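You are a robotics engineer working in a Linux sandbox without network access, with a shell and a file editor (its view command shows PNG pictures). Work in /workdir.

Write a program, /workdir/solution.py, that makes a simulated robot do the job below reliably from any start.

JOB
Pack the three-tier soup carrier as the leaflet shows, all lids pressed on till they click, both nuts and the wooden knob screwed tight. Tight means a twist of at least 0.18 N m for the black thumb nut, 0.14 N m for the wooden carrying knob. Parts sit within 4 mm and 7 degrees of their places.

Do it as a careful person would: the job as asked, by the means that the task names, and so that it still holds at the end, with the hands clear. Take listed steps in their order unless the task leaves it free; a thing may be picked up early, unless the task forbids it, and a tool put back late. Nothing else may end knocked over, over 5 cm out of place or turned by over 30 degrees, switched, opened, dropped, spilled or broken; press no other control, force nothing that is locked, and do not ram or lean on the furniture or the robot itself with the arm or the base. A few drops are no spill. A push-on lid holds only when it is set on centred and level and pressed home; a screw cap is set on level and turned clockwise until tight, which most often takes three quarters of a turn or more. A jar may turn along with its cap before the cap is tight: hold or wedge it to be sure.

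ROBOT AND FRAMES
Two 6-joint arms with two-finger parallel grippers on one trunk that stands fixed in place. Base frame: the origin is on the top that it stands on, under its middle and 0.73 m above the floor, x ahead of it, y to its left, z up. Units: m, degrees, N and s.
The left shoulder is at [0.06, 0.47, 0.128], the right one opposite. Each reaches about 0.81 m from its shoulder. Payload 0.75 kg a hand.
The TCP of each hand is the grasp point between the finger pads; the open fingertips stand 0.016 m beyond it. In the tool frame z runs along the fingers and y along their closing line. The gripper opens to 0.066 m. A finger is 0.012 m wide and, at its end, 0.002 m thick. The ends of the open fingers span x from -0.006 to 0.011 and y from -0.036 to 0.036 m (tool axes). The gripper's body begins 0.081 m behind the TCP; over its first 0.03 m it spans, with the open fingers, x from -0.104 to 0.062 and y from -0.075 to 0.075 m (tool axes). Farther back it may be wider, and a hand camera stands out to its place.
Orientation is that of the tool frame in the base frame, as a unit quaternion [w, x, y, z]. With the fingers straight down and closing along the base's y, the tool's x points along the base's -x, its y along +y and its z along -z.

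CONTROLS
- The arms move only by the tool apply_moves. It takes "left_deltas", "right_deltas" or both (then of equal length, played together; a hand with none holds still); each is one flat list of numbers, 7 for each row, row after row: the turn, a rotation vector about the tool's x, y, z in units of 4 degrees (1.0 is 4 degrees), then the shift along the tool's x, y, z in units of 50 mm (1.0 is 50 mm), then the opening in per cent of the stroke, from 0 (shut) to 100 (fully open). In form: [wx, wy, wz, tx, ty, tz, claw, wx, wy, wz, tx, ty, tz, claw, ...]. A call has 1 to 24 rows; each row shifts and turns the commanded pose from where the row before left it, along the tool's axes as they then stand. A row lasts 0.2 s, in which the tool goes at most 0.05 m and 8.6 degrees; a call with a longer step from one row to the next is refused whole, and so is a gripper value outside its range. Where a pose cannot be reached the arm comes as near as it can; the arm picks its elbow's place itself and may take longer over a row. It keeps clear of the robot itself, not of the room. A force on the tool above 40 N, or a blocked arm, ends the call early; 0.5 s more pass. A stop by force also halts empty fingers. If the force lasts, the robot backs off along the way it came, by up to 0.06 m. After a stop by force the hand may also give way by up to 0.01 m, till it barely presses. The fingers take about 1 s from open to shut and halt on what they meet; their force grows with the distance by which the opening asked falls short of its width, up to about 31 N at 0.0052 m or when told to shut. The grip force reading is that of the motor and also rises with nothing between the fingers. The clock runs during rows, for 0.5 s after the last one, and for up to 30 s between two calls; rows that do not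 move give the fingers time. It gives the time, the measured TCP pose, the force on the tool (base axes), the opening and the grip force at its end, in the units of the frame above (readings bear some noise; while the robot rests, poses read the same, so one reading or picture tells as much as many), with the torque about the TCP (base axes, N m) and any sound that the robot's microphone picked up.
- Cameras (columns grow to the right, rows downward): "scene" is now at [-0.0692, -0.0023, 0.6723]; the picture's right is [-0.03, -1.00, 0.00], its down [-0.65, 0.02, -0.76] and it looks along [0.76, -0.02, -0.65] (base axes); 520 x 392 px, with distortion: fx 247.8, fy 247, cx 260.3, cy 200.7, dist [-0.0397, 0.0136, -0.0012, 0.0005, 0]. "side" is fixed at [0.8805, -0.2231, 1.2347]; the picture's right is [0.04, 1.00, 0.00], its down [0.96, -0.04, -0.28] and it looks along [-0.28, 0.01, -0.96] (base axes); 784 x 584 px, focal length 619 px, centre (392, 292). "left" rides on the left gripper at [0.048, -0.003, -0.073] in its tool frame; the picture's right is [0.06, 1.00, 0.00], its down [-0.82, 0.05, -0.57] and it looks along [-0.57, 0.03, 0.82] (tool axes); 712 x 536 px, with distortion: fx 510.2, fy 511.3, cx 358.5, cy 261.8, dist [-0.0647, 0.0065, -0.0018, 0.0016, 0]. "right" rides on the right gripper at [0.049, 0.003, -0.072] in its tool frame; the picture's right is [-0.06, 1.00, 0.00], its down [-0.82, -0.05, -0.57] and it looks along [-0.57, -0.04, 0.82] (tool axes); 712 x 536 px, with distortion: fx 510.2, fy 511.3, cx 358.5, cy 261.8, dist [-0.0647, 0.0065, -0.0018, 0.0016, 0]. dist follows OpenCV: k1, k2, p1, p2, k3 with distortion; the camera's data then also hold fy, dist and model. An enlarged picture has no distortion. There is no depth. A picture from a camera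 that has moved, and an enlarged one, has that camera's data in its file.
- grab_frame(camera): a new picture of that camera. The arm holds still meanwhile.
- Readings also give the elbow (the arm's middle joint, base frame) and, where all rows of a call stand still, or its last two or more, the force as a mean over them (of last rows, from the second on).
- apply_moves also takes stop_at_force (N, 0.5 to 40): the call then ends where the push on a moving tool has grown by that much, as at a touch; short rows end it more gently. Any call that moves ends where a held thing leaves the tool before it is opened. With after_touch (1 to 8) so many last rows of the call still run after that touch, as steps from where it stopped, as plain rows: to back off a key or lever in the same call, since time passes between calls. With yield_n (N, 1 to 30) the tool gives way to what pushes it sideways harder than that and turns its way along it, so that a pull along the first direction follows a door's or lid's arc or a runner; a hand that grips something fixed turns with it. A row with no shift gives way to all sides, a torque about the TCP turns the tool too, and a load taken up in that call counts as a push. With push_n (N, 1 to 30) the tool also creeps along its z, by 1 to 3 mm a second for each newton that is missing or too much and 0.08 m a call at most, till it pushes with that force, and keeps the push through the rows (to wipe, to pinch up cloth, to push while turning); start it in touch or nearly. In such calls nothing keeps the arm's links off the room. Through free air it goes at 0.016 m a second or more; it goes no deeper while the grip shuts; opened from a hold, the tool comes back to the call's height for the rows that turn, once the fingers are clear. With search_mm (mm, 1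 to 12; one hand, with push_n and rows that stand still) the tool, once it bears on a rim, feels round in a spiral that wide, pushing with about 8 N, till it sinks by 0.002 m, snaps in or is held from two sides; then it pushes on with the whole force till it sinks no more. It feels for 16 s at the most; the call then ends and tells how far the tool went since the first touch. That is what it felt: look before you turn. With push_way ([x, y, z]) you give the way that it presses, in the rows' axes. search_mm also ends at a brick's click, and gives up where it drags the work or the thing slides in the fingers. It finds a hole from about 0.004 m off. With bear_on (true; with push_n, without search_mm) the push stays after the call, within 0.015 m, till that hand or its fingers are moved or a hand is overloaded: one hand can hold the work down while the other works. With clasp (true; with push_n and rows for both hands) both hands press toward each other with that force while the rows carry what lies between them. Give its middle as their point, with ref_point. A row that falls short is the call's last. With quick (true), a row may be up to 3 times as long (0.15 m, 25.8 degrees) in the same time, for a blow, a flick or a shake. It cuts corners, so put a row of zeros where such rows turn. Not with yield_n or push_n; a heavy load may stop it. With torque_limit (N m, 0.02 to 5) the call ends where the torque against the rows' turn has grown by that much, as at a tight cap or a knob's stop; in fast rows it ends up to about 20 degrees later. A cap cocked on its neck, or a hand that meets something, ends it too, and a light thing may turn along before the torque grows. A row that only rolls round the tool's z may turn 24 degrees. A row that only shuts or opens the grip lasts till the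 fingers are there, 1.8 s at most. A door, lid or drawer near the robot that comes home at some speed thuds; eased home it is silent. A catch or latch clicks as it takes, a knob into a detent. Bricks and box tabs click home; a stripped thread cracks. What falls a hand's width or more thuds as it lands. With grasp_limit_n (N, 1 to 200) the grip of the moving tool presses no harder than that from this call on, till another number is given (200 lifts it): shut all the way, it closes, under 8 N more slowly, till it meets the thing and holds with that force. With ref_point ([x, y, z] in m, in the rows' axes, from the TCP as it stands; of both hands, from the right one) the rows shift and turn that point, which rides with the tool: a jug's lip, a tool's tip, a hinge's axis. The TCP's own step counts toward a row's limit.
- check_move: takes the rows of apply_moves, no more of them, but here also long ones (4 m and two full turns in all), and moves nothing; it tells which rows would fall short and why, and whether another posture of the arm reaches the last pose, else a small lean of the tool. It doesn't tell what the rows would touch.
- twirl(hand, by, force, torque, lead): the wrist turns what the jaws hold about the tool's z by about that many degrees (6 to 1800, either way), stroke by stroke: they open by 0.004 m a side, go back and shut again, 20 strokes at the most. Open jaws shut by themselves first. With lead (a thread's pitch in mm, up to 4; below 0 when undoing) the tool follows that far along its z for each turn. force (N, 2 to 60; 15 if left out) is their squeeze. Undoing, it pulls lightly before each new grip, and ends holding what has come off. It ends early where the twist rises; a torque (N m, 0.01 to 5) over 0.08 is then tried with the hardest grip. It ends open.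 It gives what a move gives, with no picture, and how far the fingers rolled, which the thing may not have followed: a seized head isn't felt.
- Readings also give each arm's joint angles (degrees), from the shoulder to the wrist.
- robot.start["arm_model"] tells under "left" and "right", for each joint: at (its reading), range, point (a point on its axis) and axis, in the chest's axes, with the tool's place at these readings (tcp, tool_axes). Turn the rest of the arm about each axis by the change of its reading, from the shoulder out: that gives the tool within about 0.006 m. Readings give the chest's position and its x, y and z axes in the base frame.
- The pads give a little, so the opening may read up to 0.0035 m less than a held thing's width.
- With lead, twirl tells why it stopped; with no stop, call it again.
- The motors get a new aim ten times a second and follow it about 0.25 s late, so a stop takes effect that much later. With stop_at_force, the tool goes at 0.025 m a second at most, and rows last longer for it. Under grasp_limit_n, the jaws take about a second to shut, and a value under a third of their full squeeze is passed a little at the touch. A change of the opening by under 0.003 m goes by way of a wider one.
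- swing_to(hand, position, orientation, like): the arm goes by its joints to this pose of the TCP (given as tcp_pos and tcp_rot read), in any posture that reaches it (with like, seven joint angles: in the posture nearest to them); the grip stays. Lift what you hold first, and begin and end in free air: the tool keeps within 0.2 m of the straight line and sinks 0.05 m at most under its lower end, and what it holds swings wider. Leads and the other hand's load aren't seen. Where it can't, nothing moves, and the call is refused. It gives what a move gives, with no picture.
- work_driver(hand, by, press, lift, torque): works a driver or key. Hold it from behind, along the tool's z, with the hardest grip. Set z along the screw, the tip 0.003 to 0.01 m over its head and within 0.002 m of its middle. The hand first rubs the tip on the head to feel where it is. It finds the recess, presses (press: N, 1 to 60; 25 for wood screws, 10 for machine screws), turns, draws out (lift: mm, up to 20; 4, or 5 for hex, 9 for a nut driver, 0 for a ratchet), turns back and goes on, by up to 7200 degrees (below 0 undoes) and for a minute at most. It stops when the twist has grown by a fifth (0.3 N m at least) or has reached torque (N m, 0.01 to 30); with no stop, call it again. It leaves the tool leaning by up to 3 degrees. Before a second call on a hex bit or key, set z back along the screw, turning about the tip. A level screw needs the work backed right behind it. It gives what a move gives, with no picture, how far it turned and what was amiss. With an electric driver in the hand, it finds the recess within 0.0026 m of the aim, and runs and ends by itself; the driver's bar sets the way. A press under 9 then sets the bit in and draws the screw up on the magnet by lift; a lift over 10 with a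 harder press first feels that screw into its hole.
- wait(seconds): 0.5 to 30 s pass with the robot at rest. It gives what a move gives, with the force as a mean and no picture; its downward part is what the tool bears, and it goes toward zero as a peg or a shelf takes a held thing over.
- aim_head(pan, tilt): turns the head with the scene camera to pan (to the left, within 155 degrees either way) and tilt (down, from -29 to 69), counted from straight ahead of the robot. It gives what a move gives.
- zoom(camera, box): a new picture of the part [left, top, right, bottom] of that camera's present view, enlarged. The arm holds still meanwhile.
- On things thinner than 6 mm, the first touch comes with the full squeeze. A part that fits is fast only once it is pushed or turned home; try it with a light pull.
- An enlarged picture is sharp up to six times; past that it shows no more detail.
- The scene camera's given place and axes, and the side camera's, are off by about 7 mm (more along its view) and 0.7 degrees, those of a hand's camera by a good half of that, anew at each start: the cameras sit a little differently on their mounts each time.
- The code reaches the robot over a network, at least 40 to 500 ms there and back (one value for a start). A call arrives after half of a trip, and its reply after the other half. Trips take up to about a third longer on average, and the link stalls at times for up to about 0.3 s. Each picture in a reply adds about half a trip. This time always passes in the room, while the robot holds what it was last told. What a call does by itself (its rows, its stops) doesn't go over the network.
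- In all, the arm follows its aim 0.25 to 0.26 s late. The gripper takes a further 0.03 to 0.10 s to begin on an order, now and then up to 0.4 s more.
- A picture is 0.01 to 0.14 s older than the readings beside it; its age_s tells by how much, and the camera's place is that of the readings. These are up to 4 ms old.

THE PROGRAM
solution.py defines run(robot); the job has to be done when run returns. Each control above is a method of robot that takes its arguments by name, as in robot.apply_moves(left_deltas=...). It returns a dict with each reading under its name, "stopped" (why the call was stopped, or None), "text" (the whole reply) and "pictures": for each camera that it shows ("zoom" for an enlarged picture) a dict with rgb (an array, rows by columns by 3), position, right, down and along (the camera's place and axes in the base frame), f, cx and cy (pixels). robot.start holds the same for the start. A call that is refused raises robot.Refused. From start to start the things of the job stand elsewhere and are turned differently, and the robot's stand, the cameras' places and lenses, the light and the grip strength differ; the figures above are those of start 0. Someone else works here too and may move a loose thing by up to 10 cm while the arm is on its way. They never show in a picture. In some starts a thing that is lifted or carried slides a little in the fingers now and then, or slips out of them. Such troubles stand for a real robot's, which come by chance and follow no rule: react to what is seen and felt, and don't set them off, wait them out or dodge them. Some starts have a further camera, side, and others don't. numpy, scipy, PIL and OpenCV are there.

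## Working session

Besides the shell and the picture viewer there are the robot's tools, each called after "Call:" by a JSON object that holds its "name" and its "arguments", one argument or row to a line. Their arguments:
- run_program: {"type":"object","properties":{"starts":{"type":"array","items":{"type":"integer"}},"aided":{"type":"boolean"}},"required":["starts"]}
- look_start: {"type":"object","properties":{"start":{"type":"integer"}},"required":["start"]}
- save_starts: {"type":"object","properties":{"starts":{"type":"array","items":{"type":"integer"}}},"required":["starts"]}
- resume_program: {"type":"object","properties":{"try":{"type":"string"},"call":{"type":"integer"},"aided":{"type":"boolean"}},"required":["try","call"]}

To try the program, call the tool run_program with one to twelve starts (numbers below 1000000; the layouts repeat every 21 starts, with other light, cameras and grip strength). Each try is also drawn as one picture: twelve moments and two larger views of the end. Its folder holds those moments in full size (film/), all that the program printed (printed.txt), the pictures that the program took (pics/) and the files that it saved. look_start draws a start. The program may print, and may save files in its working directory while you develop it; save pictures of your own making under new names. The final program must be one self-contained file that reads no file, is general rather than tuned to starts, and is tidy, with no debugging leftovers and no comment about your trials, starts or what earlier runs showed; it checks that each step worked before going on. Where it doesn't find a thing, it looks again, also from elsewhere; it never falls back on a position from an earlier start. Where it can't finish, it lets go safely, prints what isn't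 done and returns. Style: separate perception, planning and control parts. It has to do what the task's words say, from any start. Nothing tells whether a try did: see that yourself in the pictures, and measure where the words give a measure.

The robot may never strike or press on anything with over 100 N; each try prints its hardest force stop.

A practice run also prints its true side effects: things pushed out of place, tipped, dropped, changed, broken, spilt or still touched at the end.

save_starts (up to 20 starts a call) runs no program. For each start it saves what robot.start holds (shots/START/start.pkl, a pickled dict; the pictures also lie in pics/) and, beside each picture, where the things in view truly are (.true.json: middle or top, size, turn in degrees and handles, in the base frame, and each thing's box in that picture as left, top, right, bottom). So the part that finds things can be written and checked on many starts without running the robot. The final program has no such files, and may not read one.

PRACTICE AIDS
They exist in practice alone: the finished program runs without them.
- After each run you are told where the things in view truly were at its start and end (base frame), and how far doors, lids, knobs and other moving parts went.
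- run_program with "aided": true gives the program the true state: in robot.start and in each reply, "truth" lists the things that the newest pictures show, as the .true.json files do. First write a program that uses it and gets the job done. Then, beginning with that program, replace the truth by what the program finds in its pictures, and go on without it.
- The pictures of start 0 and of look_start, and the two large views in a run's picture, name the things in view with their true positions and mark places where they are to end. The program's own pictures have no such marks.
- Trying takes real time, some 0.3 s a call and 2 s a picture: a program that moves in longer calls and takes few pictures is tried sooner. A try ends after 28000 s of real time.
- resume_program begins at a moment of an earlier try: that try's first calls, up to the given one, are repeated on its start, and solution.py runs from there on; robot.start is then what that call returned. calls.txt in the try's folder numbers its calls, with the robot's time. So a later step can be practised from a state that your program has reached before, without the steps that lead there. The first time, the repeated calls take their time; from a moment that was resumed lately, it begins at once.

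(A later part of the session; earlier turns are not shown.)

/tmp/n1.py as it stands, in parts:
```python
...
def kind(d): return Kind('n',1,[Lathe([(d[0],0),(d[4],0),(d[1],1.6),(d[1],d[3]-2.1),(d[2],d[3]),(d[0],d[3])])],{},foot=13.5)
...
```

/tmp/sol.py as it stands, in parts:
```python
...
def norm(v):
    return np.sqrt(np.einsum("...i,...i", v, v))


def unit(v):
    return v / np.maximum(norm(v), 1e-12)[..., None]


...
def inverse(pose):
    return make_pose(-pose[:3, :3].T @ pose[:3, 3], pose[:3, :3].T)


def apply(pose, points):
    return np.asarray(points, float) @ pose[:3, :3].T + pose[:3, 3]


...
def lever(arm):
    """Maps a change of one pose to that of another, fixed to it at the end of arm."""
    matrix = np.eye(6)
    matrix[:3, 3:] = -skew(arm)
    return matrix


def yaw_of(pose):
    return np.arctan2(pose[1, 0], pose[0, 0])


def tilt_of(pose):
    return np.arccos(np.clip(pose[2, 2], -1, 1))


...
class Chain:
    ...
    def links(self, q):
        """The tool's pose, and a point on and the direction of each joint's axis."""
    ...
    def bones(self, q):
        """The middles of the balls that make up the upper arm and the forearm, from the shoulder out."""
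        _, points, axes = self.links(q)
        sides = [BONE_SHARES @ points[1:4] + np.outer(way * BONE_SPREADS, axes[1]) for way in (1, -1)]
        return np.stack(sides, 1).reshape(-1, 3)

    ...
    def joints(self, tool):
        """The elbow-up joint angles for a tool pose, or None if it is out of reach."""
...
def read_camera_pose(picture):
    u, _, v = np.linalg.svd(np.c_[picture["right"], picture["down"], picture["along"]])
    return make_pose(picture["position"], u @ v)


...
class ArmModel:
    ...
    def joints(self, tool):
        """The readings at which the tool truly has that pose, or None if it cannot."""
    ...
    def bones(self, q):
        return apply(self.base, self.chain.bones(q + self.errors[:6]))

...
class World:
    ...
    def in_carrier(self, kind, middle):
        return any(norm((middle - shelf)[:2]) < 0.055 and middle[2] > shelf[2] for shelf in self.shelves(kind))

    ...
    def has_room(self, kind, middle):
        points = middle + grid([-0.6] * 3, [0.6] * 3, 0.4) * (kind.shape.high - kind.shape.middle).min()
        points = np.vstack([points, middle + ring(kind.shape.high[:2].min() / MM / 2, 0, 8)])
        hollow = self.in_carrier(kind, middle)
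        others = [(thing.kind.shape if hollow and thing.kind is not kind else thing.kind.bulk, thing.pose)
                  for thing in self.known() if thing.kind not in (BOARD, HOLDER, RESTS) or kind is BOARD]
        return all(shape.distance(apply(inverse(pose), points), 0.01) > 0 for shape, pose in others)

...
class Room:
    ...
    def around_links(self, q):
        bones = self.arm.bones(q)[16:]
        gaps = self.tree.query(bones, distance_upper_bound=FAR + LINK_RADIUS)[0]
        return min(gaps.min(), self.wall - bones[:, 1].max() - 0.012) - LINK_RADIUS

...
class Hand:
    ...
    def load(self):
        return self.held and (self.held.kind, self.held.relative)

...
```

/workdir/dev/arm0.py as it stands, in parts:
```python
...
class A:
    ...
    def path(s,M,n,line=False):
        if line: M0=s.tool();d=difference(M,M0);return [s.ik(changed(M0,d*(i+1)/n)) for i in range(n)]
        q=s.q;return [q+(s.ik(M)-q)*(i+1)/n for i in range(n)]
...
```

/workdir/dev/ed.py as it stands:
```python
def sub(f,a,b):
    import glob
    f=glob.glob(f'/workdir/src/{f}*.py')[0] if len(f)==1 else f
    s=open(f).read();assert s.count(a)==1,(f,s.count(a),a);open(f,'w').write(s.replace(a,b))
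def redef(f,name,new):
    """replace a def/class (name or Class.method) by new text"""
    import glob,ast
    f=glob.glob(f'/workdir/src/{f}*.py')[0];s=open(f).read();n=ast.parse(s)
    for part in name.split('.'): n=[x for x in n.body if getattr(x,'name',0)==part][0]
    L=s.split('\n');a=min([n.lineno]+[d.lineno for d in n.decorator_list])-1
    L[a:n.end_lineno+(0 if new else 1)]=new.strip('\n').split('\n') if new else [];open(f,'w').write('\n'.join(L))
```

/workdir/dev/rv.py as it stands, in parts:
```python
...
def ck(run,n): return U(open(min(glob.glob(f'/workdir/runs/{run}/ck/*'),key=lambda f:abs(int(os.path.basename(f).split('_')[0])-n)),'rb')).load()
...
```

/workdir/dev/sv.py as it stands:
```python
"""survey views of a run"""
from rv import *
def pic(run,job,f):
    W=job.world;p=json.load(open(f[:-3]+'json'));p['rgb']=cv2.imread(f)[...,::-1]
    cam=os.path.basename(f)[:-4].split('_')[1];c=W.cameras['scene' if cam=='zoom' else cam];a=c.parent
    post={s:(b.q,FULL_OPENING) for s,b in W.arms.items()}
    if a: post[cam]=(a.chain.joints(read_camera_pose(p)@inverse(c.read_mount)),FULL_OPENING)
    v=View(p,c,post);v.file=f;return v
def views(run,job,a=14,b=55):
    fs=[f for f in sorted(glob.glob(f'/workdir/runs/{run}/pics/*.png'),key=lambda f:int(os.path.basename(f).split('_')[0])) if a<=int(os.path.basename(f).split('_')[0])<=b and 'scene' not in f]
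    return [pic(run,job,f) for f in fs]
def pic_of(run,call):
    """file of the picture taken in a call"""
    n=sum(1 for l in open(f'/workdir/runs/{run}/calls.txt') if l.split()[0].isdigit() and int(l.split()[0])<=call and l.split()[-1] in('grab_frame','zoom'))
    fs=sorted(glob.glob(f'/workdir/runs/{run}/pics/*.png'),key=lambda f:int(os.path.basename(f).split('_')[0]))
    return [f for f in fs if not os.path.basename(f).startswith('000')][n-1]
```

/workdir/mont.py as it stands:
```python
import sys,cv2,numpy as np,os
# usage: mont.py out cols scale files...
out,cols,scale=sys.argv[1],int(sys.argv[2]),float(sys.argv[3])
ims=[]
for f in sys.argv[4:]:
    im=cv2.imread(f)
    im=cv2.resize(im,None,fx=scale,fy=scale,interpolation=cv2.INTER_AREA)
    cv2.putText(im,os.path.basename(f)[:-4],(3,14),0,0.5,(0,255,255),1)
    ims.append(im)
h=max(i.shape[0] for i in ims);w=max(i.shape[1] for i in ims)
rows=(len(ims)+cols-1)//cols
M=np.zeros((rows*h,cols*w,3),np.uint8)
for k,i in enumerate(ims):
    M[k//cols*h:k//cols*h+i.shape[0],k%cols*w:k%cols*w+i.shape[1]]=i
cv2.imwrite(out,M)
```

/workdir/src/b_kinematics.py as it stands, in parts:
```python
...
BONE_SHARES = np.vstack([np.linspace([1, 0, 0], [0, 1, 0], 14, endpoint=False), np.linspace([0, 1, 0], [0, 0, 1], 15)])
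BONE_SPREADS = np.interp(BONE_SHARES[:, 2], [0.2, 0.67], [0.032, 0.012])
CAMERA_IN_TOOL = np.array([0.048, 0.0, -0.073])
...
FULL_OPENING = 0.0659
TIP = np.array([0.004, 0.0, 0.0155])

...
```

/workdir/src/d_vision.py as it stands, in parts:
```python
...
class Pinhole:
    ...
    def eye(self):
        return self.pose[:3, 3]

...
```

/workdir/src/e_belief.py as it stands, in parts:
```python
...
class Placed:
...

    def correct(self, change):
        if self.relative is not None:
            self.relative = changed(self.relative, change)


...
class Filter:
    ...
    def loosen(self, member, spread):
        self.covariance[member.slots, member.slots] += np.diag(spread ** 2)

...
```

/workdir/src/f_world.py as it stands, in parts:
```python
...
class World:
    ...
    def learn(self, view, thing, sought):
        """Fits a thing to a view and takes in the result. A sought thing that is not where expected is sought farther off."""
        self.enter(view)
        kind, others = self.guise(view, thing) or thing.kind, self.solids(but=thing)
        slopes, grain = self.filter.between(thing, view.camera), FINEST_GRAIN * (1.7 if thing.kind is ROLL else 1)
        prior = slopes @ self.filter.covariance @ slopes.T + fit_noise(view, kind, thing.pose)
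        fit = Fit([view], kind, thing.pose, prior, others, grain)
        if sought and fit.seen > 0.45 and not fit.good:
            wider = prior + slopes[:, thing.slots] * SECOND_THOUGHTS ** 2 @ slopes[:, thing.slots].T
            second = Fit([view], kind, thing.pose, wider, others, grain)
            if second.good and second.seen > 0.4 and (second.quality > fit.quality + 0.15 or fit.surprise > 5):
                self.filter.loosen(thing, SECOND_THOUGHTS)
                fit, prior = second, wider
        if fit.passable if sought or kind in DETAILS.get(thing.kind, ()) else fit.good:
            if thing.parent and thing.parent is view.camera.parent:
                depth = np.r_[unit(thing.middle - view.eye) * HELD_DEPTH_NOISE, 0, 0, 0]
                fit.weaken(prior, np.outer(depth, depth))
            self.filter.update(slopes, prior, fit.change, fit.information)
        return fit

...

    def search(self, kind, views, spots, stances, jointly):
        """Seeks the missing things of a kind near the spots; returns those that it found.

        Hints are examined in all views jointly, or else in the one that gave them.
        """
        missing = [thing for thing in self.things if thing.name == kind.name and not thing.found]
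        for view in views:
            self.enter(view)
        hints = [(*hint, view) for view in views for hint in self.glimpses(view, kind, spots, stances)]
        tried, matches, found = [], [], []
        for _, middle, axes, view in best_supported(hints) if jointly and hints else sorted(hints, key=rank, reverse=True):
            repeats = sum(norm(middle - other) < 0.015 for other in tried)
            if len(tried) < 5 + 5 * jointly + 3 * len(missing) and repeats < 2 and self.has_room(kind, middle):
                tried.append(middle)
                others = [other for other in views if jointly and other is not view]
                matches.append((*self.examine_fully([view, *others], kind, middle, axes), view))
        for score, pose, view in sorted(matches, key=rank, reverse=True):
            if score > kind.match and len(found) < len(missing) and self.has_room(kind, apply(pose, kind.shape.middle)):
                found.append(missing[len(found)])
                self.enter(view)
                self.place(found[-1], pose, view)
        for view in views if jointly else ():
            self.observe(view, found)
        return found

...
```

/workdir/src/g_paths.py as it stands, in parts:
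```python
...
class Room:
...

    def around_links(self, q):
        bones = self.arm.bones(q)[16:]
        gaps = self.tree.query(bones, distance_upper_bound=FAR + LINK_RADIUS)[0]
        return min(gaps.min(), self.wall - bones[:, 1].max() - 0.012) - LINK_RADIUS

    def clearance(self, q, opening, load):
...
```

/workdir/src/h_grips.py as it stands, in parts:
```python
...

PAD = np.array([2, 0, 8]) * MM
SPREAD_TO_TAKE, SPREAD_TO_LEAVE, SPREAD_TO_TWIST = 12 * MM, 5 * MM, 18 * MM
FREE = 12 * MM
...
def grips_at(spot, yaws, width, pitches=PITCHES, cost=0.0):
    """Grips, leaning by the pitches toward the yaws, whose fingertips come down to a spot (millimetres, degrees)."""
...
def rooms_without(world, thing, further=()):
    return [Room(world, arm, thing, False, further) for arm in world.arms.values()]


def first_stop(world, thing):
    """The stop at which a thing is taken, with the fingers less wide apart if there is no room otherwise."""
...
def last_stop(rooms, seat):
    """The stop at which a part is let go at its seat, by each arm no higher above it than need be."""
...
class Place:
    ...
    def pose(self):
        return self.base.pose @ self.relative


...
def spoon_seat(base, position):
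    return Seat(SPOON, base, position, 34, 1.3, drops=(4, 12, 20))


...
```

```bash
cd /workdir && ls runs/039_start69/film | head -20; grep leant runs/036_start31/log.txt | head -3 | cut -c1-200; grep leant runs/034_start25/log.txt | cut -c1-200; grep leant runs/036_start27/log.txt | head -4| cut -c1-200; python mont.py /tmp/m.png 2 0.8 runs/039_start69/pics/000_s*.png $(ls runs/039_start69/film/* | sed -n '10p;11p')
```

```text
00_0s.png
01_76s.png
02_174s.png
03_278s.png
04_432s.png
05_670s.png
06_918s.png
07_1189s.png
08_1463s.png
09_1802s.png
10_2226s.png
11_2624s.png
65 184s TEXT apply_moves ['the right forearm leant on something, up to 10 N']
272 539s TEXT apply_moves ['the right forearm leant on something, up to 6 N']
1259 1948s TEXT apply_moves ['the left upper arm leant on something, up to 15 N']
651 938s TEXT apply_moves ['the right upper arm leant on something, up to 19 N']
1164 1917s TEXT swing_to ['the left upper arm leant on something, up to 28 N']
1165 1918s TEXT swing_to ['the left upper arm leant on something, up to 30 N']
1166 1918s TEXT swing_to ['the left upper arm leant on something, up to 29 N']
1167 1919s TEXT swing_to ['the left upper arm leant on something, up to 30 N']
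```

View /tmp/m.png

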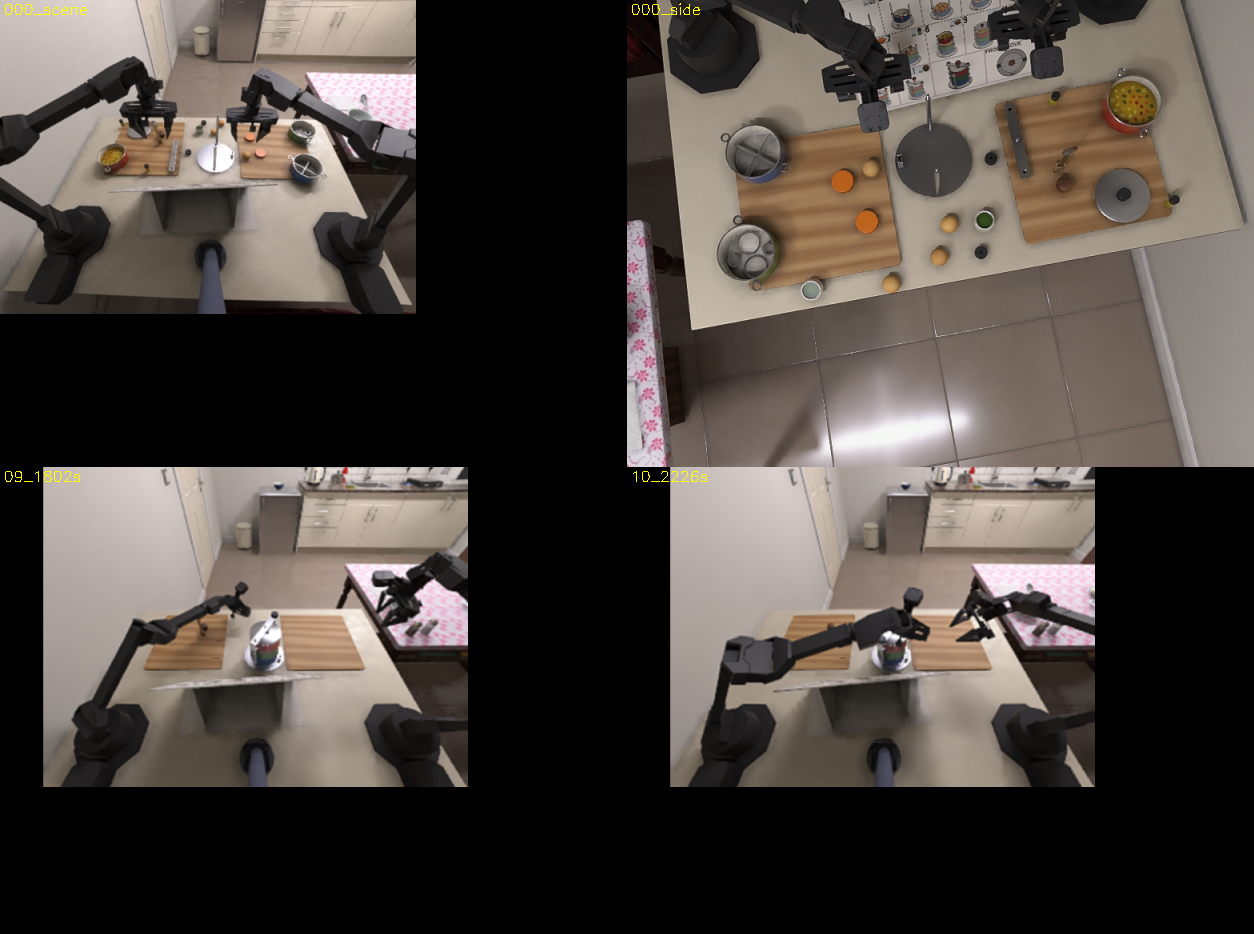

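```bash
cd /workdir && cat > /tmp/t.py <<'E'
from sv import *
for d in sorted(glob.glob('/workdir/runs/03[4-9]_start*')):
    run=os.path.basename(d)
    try: job=ck(run,9999)
    except Exception: continue
    W=job.world;L=W.of(LEAFLET)[0]
    if not L.found: print(run,'NO LEAFLET');continue
    P=apply(L.pose,L.kind.skin);P=P[P[:,2]>.2]
    calls=[int(l.split()[0]) for l in open(d+'/calls.txt') if l.split()[0].isdigit() and l.split()[-1] in('grab_frame','zoom')]
    fs=sorted(glob.glob(d+'/pics/*.json'),key=lambda f:int(os.path.basename(f).split('_')[0]));fs=[f for f in fs if not os.path.basename(f).startswith('000') and 'true' not in f]
    for side in SIDES:
        c=W.cameras[side];a=c.parent;R=[]
        le=[int(l.split()[0]) for l in open(d+'/log.txt') if 'leant' in l and 'the '+side in l]
        for n,f in zip(calls,fs):
            if side in f and n>14:
                q=a.chain.joints(read_camera_pose(json.load(open(f)))@inverse(c.read_mount))
                if q is None: continue
                B=a.bones(q);D=np.linalg.norm(B[:,None]-P,axis=2);i,j=np.unravel_index(D.argmin(),D.shape)
                _,pts,ax=a.chain.links(q+a.errors[:6]);p=apply(inverse(a.base),P[j])-pts[2];u=unit(pts[2]-pts[1]);w=np.cross(ax[1],u)
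                R.append((D.min()/MM-27,n,i//2,p@u/MM,p@ax[1]/MM,p@w/MM))
        R=np.array(R);b=R[R[:,0].argmin()]
        if b[0]<32 or le: print(run,side,f1(b),'leaflet',f1(L.pose[:3,3]/MM),round(yaw_of(L.pose)/DEG),*[f'LEANT {n} '+f1(R[np.abs(R[:,1]-n).argmin()]) for n in le[:1]+le[3:4]])
E
./py /tmp/t.py
```

```text
034_start21 left [27.5 862.0 15.0 4.9 -27.5 58.9] leaflet [301.5 -14.9 -0.0] -6
034_start21 right [15.0 621.0 15.0 -6.7 63.6 27.9] leaflet [301.5 -14.9 -0.0] -6
034_start22 left [7.5 934.0 14.0 -2.0 -57.2 23.5] leaflet [299.9 -6.9 -0.1] 0
034_start22 right [-1.3 559.0 14.0 -9.1 54.8 7.8] leaflet [299.9 -6.9 -0.1] 0
034_start24 right [3.4 840.0 27.0 -52.1 38.4 273.2] leaflet [310.7 -72.7 0.0] -7
034_start25 left [14.7 752.0 12.0 -51.4 -58.0 31.6] leaflet [287.3 43.7 -0.1] -3
034_start25 right [27.0 654.0 16.0 24.3 80.2 43.4] leaflet [287.3 43.7 -0.1] -3 LEANT 651 [104.9 650.0 17.0 -1.1 85.4 140.1]
034_start33 left [8.5 809.0 14.0 -5.0 -62.6 17.4] leaflet [316.9 10.1 0.1] 6 LEANT 696 [207.2 704.0 7.0 -143.1 -263.8 32.1] LEANT 793 [216.7 792.0 6.0 -177.5 -275.6 -4.8]
034_start33 right [7.9 472.0 15.0 8.0 45.6 36.0] leaflet [316.9 10.1 0.1] 6
034_start34 left [29.2 820.0 16.0 37.6 -83.3 35.9] leaflet [299.2 -53.6 0.0] 0
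034_start34 right [-4.8 475.0 11.0 -59.2 52.6 5.4] leaflet [299.2 -53.6 0.0] 0
034_start35 left [19.3 63.0 10.0 -81.5 -44.5 44.2] leaflet [271.9 75.1 0.0] -1
036_start23 left [15.2 581.0 12.0 -37.1 -67.6 21.7] leaflet [281.1 23.2 -0.1] 2
036_start23 right [20.6 397.0 15.0 8.8 55.2 47.0] leaflet [281.1 23.2 -0.1] 2
036_start27 left [-23.2 1184.0 12.0 -41.7 -32.0 3.2] leaflet [269.5 52.5 -0.1] 4 LEANT 1164 [3.3 1161.0 12.0 -50.4 -37.4 29.0] LEANT 1167 [3.3 1161.0 12.0 -50.4 -37.4 29.0]
036_start28 left [27.7 764.0 17.0 34.7 -27.9 77.3] leaflet [311.3 -42.7 0.0] 0
036_start28 right [3.7 231.0 12.0 -34.6 58.0 13.6] leaflet [311.3 -42.7 0.0] 0
036_start29 left [15.1 64.0 18.0 58.5 -67.0 72.8] leaflet [299.0 -89.1 0.1] -5
036_start29 right [-9.7 355.0 11.0 -69.0 38.0 15.9] leaflet [299.0 -89.1 0.1] -5
036_start30 left [18.8 1093.0 13.0 -31.3 -26.5 44.5] leaflet [322.4 40.1 0.1] 2
036_start30 right [7.5 304.0 16.0 35.6 64.7 31.1] leaflet [322.4 40.1 0.1] 2
036_start31 left [6.6 1260.0 14.0 -7.8 -38.1 32.1] leaflet [304.6 16.9 -0.1] 7 LEANT 1259 [6.6 1260.0 14.0 -7.8 -38.1 32.1] LEANT 1265 [6.6 1260.0 14.0 -7.8 -38.1 32.1]
036_start31 right [-19.3 297.0 14.0 7.6 33.4 0.3] leaflet [304.6 16.9 -0.1] 7 LEANT 65 [127.5 64.0 18.0 -52.9 100.8 161.9]
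036_start32 left [-13.0 613.0 11.0 -58.9 -44.0 2.8] leaflet [321.9 72.4 0.1] 0
036_start38 left [-2.7 195.0 10.0 -93.6 -53.2 10.2] leaflet [261.8 76.5 0.0] -2
036_start41 left [11.0 556.0 16.0 17.9 -52.4 50.0] leaflet [310.7 -31.5 -0.0] -7
036_start41 right [7.2 253.0 13.0 -25.6 63.1 13.7] leaflet [310.7 -31.5 -0.0] -7
036_start42 left [4.1 1024.0 15.0 6.1 -49.3 29.9] leaflet [303.4 -16.1 0.0] -6
036_start42 right [1.8 580.0 14.0 -8.1 56.8 12.2] leaflet [303.4 -16.1 0.0] -6
036_start54 left [5.0 1049.0 14.0 -5.2 -61.7 10.8] leaflet [317.3 10.4 -0.0] 6
036_start54 right [18.0 675.0 20.0 30.9 31.2 137.1] leaflet [317.3 10.4 -0.0] 6
036_start56 left [23.2 63.0 10.0 -81.6 -37.9 49.5] leaflet [273.5 81.7 0.0] 0
037_start36 right [1.8 277.0 11.0 -68.3 48.4 23.5] leaflet [278.0 -68.9 -0.0] 3
037_start37 left [16.0 1097.0 10.0 -83.3 -32.4 42.8] leaflet [254.4 78.4 -0.0] 0
037_start39 left [14.3 548.0 11.0 -58.8 -69.1 16.9] leaflet [282.9 43.2 0.0] -3
037_start40 left [20.1 607.0 12.0 -38.9 -71.5 25.1] leaflet [276.3 27.7 -0.1] 3
037_start44 left [16.4 565.0 12.0 -36.5 -71.2 17.1] leaflet [282.7 28.4 -0.1] 2
037_start44 right [22.9 230.0 15.0 3.5 77.0 29.0] leaflet [282.7 28.4 -0.1] 2
037_start45 right [11.1 314.0 11.0 -59.8 65.9 16.4] leaflet [307.6 -73.0 0.0] -6
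037_start47 left [16.3 777.0 11.0 -70.5 -55.2 36.2] leaflet [273.2 76.5 -0.0] 6
037_start48 left [17.9 604.0 11.0 -65.7 -71.9 20.5] leaflet [270.0 52.6 -0.0] 4
037_start52 left [25.4 293.0 13.0 -28.4 -78.2 23.7] leaflet [302.5 16.3 0.0] 8
037_start52 right [5.3 205.0 14.0 1.9 62.0 11.9] leaflet [302.5 16.3 0.0] 8
037_start55 left [21.7 1127.0 17.0 42.5 -41.1 65.8] leaflet [298.1 -56.6 0.1] 0
037_start55 right [10.4 226.0 12.0 -53.2 59.8 23.2] leaflet [298.1 -56.6 0.1] 0
037_start59 left [17.0 419.0 10.0 -82.8 -54.6 37.4] leaflet [260.8 77.4 -0.1] -2
037_start77 left [-0.6 448.0 10.0 -79.5 -54.8 10.7] leaflet [276.6 79.2 0.0] -1
038_start43 left [28.4 1013.0 14.0 -10.2 -78.8 27.8] leaflet [296.2 -1.5 -0.1] 0
038_start43 right [17.9 589.0 13.0 -20.5 75.0 12.8] leaflet [296.2 -1.5 -0.1] 0
039_start46 left [23.8 1139.0 16.0 19.5 -21.0 61.0] leaflet [279.8 -27.4 -0.1] -3
039_start50 right [-5.6 708.0 11.0 -68.4 38.4 20.3] leaflet [298.2 -89.7 0.0] -5
039_start51 right [-21.2 575.0 16.0 40.9 37.1 12.1] leaflet [323.2 44.2 0.1] 1
039_start53 left [8.4 1186.0 11.0 -63.8 -64.5 13.9] leaflet [320.9 76.5 0.1] 1
039_start53 right [7.9 273.0 19.0 55.7 57.3 99.7] leaflet [320.9 76.5 0.1] 1
039_start58 left [13.4 718.0 10.0 -82.4 -32.6 40.1] leaflet [255.4 79.5 -0.0] 0
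039_start64 left [15.7 966.0 15.0 -5.2 -53.6 38.3] leaflet [298.0 -4.6 -0.1] 0
039_start64 right [25.8 538.0 13.0 -15.1 80.3 20.1] leaflet [298.0 -4.6 -0.1] 0
039_start65 left [14.1 553.0 12.0 -37.5 -68.4 18.0] leaflet [285.2 25.7 -0.1] 2
039_start65 right [16.3 392.0 15.0 9.0 58.4 38.5] leaflet [285.2 25.7 -0.1] 2
039_start69 left [1.0 1254.0 12.0 -48.8 -28.9 27.4] leaflet [265.9 55.3 -0.0] 5 LEANT 1193 [3.7 1190.0 12.0 -49.7 -33.7 30.0] LEANT 1196 [143.7 1199.0 7.0 -147.1 -197.1 42.7]
039_start69 right [15.2 319.0 16.0 24.6 69.7 35.2] leaflet [265.9 55.3 -0.0] 5
039_start73 right [2.0 273.0 15.0 5.7 53.0 29.0] leaflet [303.4 16.5 -0.1] 7
039_start80 left [6.0 362.0 10.0 -82.2 -58.0 19.5] leaflet [261.5 79.8 -0.0] -3
039_start82 left [18.6 545.0 12.0 -42.7 -73.7 18.5] leaflet [275.2 32.6 -0.1] 3
039_start98 left [3.3 429.0 10.0 -81.5 -57.5 15.2] leaflet [275.3 79.5 0.0] 0
```

```bash
cd /workdir && cp -r src /tmp/src_bak_0320 && sed -n 62,80p src/e_belief.py && cat > /tmp/e.py <<'E'
from ed import *
# elbow
sub('b','''BONE_SPREADS = np.interp(BONE_SHARES[:, 2], [0.2, 0.67], [0.032, 0.012])''','''BONE_SPREADS = np.interp(BONE_SHARES[:, 2], [0.2, 0.67], [0.024, 0.012])
# How much deeper than these balls the housing of the elbow hangs.
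BONE_SAGS = np.repeat(np.interp(BONE_SHARES[:, 1], [0.6, 0.75], [0, 0.018]), 2)''')
sub('b','''TIP = np.array([0.004, 0.0, 0.0155])''','''TIP, PAD = np.array([[4, 0, 15.5], [2, 0, 8]]) * MM''')
sub('h','''PAD = np.array([2, 0, 8]) * MM
''','')
redef('g','Room.around_links','''    def around_links(self, q):
        bones = (self.arm.bones(q) - np.outer(BONE_SAGS, UP) * 2 / 3)[16:]
        gaps = self.tree.query(bones, distance_upper_bound=1.5 * FAR + LINK_RADIUS)[0] - BONE_SAGS[16:] / 3
        return min(gaps.min(), self.wall - bones[:, 1].max() - 0.02) - LINK_RADIUS
''')
# pivot
sub('e','''    def correct(self, change):
        if self.relative is not None:''','''    def leeway(self, spread):
        """The covariance of a move by about spread. What is in a hand turns about the pads."""
        turning = lever(self.relative[:3, 3] - PAD) if isinstance(self.parent, ArmModel) else np.eye(6)
        return turning * spread ** 2 @ turning.T

    def correct(self, change):
        if self.relative is not None:''')
sub('e','''+= np.diag(spread ** 2)''','''+= member.leeway(spread)''')
sub('f','''slopes[:, thing.slots] * SECOND_THOUGHTS ** 2 @ slopes''','''slopes[:, thing.slots] @ thing.leeway(SECOND_THOUGHTS) @ slopes''')
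sub('f','''            if score > kind.match and len(found) < len(missing) and self.has_room(kind, apply(pose, kind.shape.middle)):
''','''            if self.convinces(kind, score, pose) and len(found) < len(missing):
''')
sub('f','''    def search(self, kind,''','''    def convinces(self, kind, score, pose):
        """Tells whether a match is good enough. In the carrier, things are shaded and partly hidden."""
        if not score or not self.has_room(kind, middle := apply(pose, kind.shape.middle)):
            return False
        return score > kind.match * (0.75 if self.in_carrier(kind, middle) else 1)

    def search(self, kind,''')
E
./py /tmp/e.py; cat > /tmp/t.py <<'E'
from sv import *
G={'f130':grips_at((0,0,130),(0,180),4.4),'f125':grips_at((0,0,125),(0,180),4.4),'f120':grips_at((0,0,120),(0,180),4.4),'edge':grips_at((0,0,117),(90,270),32),'hand':grips_at((0,0,88),(0,180),3,(45,60,70,80)),'hedge':grips_at((0,0,88),(90,270),11.8,(60,70,80))}
seen=set()
for d in sorted(glob.glob('/workdir/runs/03[6-9]_start*'))[::-1]:
    run=os.path.basename(d);lay=int(run[9:])%21
    n=[int(l.split()[0]) for l in open(d+'/log.txt') if 'MOVE spoon' in l]
    if not n or lay in seen: continue
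    seen.add(lay);job=ck(run,n[0]);W=job.world;sp=W.of(SPOON)[0];out=[]
    for k,g in G.items():
        GRIPS[SPOON]=g;a=first_stop(W,sp);b=last_stop(rooms_without(W,sp),spoon_seat(job.frame,(0,SOCKET_Y,8)));c=a.costs+b.costs;i=c.argmin()
        out.append('%s %4.1f %s%3.0f d%2.0f'%(k,c[i],'lr'[i//len(g)],tilt_of(g[i%len(g)].tool)/DEG-180,list(b.poses.values())[i//len(g)][2,3]/MM-8) if c[i]<99 else k+'  -   (%4.1f) '%min(b.costs.min(),99))
    print(run,'%2d %4.0f'%(lay,yaw_of(job.frame.pose)/DEG),*out,sep=' | ',flush=True)
E
./py /tmp/t.py
```

```text
    def toppled(self):
        return tilt_of(self.pose) > 45 * DEG

    def lose(self):
        self.last_spot = self.middle * [1, 1, 0]
        self.relative, self.parent, self.seated = None, None, False

    def rides_on(self, other):
        return self is other or self.parent is other or isinstance(self.parent, Thing) and self.parent.rides_on(other)


class Camera(Placed):
    def __init__(self, name, relative, parent=None):
        super().__init__(relative, parent)
        self.name, self.read_mount, self.table_colour = name, relative, None
        self.first_sigmas = sigmas(5, 5, 0.4, 0.4) if parent else sigmas(9, 9, 0.7, 0.7)
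        self.sums = 0.01 * np.eye(6, 7)

    def tool_at(self, given, last_read):
039_start98 | 14   58 | f130  2.5 l-30 d 4 | f125  3.5 l-30 d12 | f120  4.4 l-20 d12 | edge  3.8 l-20 d12 | hand  -   (99.0)  | hedge  -   (99.0) 
039_start82 | 19  151 | f130  1.8 l-20 d 4 | f125  2.9 l-20 d12 | f120  3.8 l-20 d12 | edge  0.9 l-30 d 4 | hand  -   (99.0)  | hedge  2.5 l-60 d 4
039_start80 | 17   59 | f130  1.9 l-20 d 4 | f125  3.0 l-20 d12 | f120  4.0 l-10 d12 | edge  1.8 l-10 d 4 | hand  -   (99.0)  | hedge  -   (99.0) 
039_start69 |  6  -31 | f130  3.9 l-45 d12 | f125  5.1 l-45 d12 | f120  5.9 l-45 d20 | edge  8.4 l-45 d20 | hand  -   (99.0)  | hedge  -   ( 6.6) 
039_start64 |  1  119 | f130  2.0 l-38 d 4 | f125  3.3 l-38 d 4 | f120  4.0 l-38 d12 | edge  -   ( 1.3)  | hand  -   (99.0)  | hedge  -   (99.0) 
039_start58 | 16  149 | f130  1.4 l-20 d 4 | f125  2.5 l-20 d 4 | f120  3.3 l-20 d12 | edge  0.7 l-20 d 4 | hand  -   (99.0)  | hedge  2.4 l-60 d 4
039_start53 | 11   90 | f130  3.8 l-45 d12 | f125  4.9 l-45 d12 | f120  5.8 l-45 d20 | edge  -   ( 5.5)  | hand  -   (99.0)  | hedge  -   (99.0) 
039_start50 |  8  145 | f130  1.5 l-30 d 4 | f125  2.4 l-30 d 4 | f120  3.4 l-30 d12 | edge  -   ( 3.2)  | hand  -   (99.0)  | hedge  6.7 l-80 d 4
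039_start46 |  4  -53 | f130  3.2 l-38 d 4 | f125  4.2 l-38 d12 | f120  5.4 l-38 d12 | edge  -   ( 0.4)  | hand  -   (99.0)  | hedge  -   (99.0) 
037_start55 | 13  -62 | f130  2.5 l-38 d 4 | f125  3.5 l-38 d12 | f120  4.6 l-38 d12 | edge  -   ( 0.3)  | hand  -   (99.0)  | hedge  -   (99.0) 
037_start47 |  5  143 | f130  1.3 l-20 d 4 | f125  2.3 l-20 d 4 | f120  3.2 l-20 d12 | edge  2.1 l-50 d 4 | hand  -   (99.0)  | hedge  2.6 l-60 d 4
037_start45 |  3  120 | f130  2.2 l-38 d 4 | f125  3.7 l-38 d 4 | f120  4.3 l-38 d12 | edge  -   ( 3.3)  | hand  -   (99.0)  | hedge  -   (99.0) 
037_start44 |  2  141 | f130  1.1 l-20 d 4 | f125  1.8 l-20 d 4 | f120  2.9 l-20 d12 | edge  2.6 l-57 d 4 | hand  -   (99.0)  | hedge  2.7 l-60 d 4
037_start39 | 18  145 | f130  1.6 l-20 d 4 | f125  2.9 l-20 d 4 | f120  3.6 l-20 d12 | edge  1.6 l-45 d 4 | hand  -   (99.0)  | hedge  2.5 l-60 d 4
037_start36 | 15  121 | f130  1.8 l-30 d 4 | f125  3.2 l-30 d 4 | f120  3.8 l-30 d12 | edge  -   ( 3.3)  | hand  -   (99.0)  | hedge  -   (99.0) 
036_start54 | 12  122 | f130  2.7 l-38 d 4 | f125  3.7 l-38 d 4 | f120  4.3 l-38 d12 | edge  -   ( 3.1)  | hand  -   (99.0)  | hedge  -   (99.0) 
036_start42 |  0  120 | f130  2.4 l-38 d 4 | f125  4.0 l-38 d 4 | f120  4.5 l-38 d12 | edge  -   ( 2.0)  | hand  -   (99.0)  | hedge  -   (99.0) 
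036_start41 | 20  -47 | f130  2.7 l-38 d 4 | f125  3.6 l-30 d 4 | f120  4.3 l-30 d12 | edge  -   ( 0.3)  | hand  -   (99.0)  | hedge  -   ( 5.6) 
036_start31 | 10  -36 | f130  2.1 l-30 d 4 | f125  3.5 l-30 d 4 | f120  4.1 l-30 d12 | edge  -   ( 0.2)  | hand  -   (99.0)  | hedge  -   (99.0) 
036_start30 |  9   90 | f130  4.4 l-50 d12 | f125  5.3 l-45 d12 | f120  6.3 l-45 d12 | edge  -   ( 4.9)  | hand  -   (99.0)  | hedge  -   (99.0) 
036_start28 |  7  152 | f130  1.7 l-30 d 4 | f125  2.7 l-30 d 4 | f120  3.6 l-30 d12 | edge  3.1 l-60 d 4 | hand  -   (99.0)  | hedge  2.8 l-60 d 4
```

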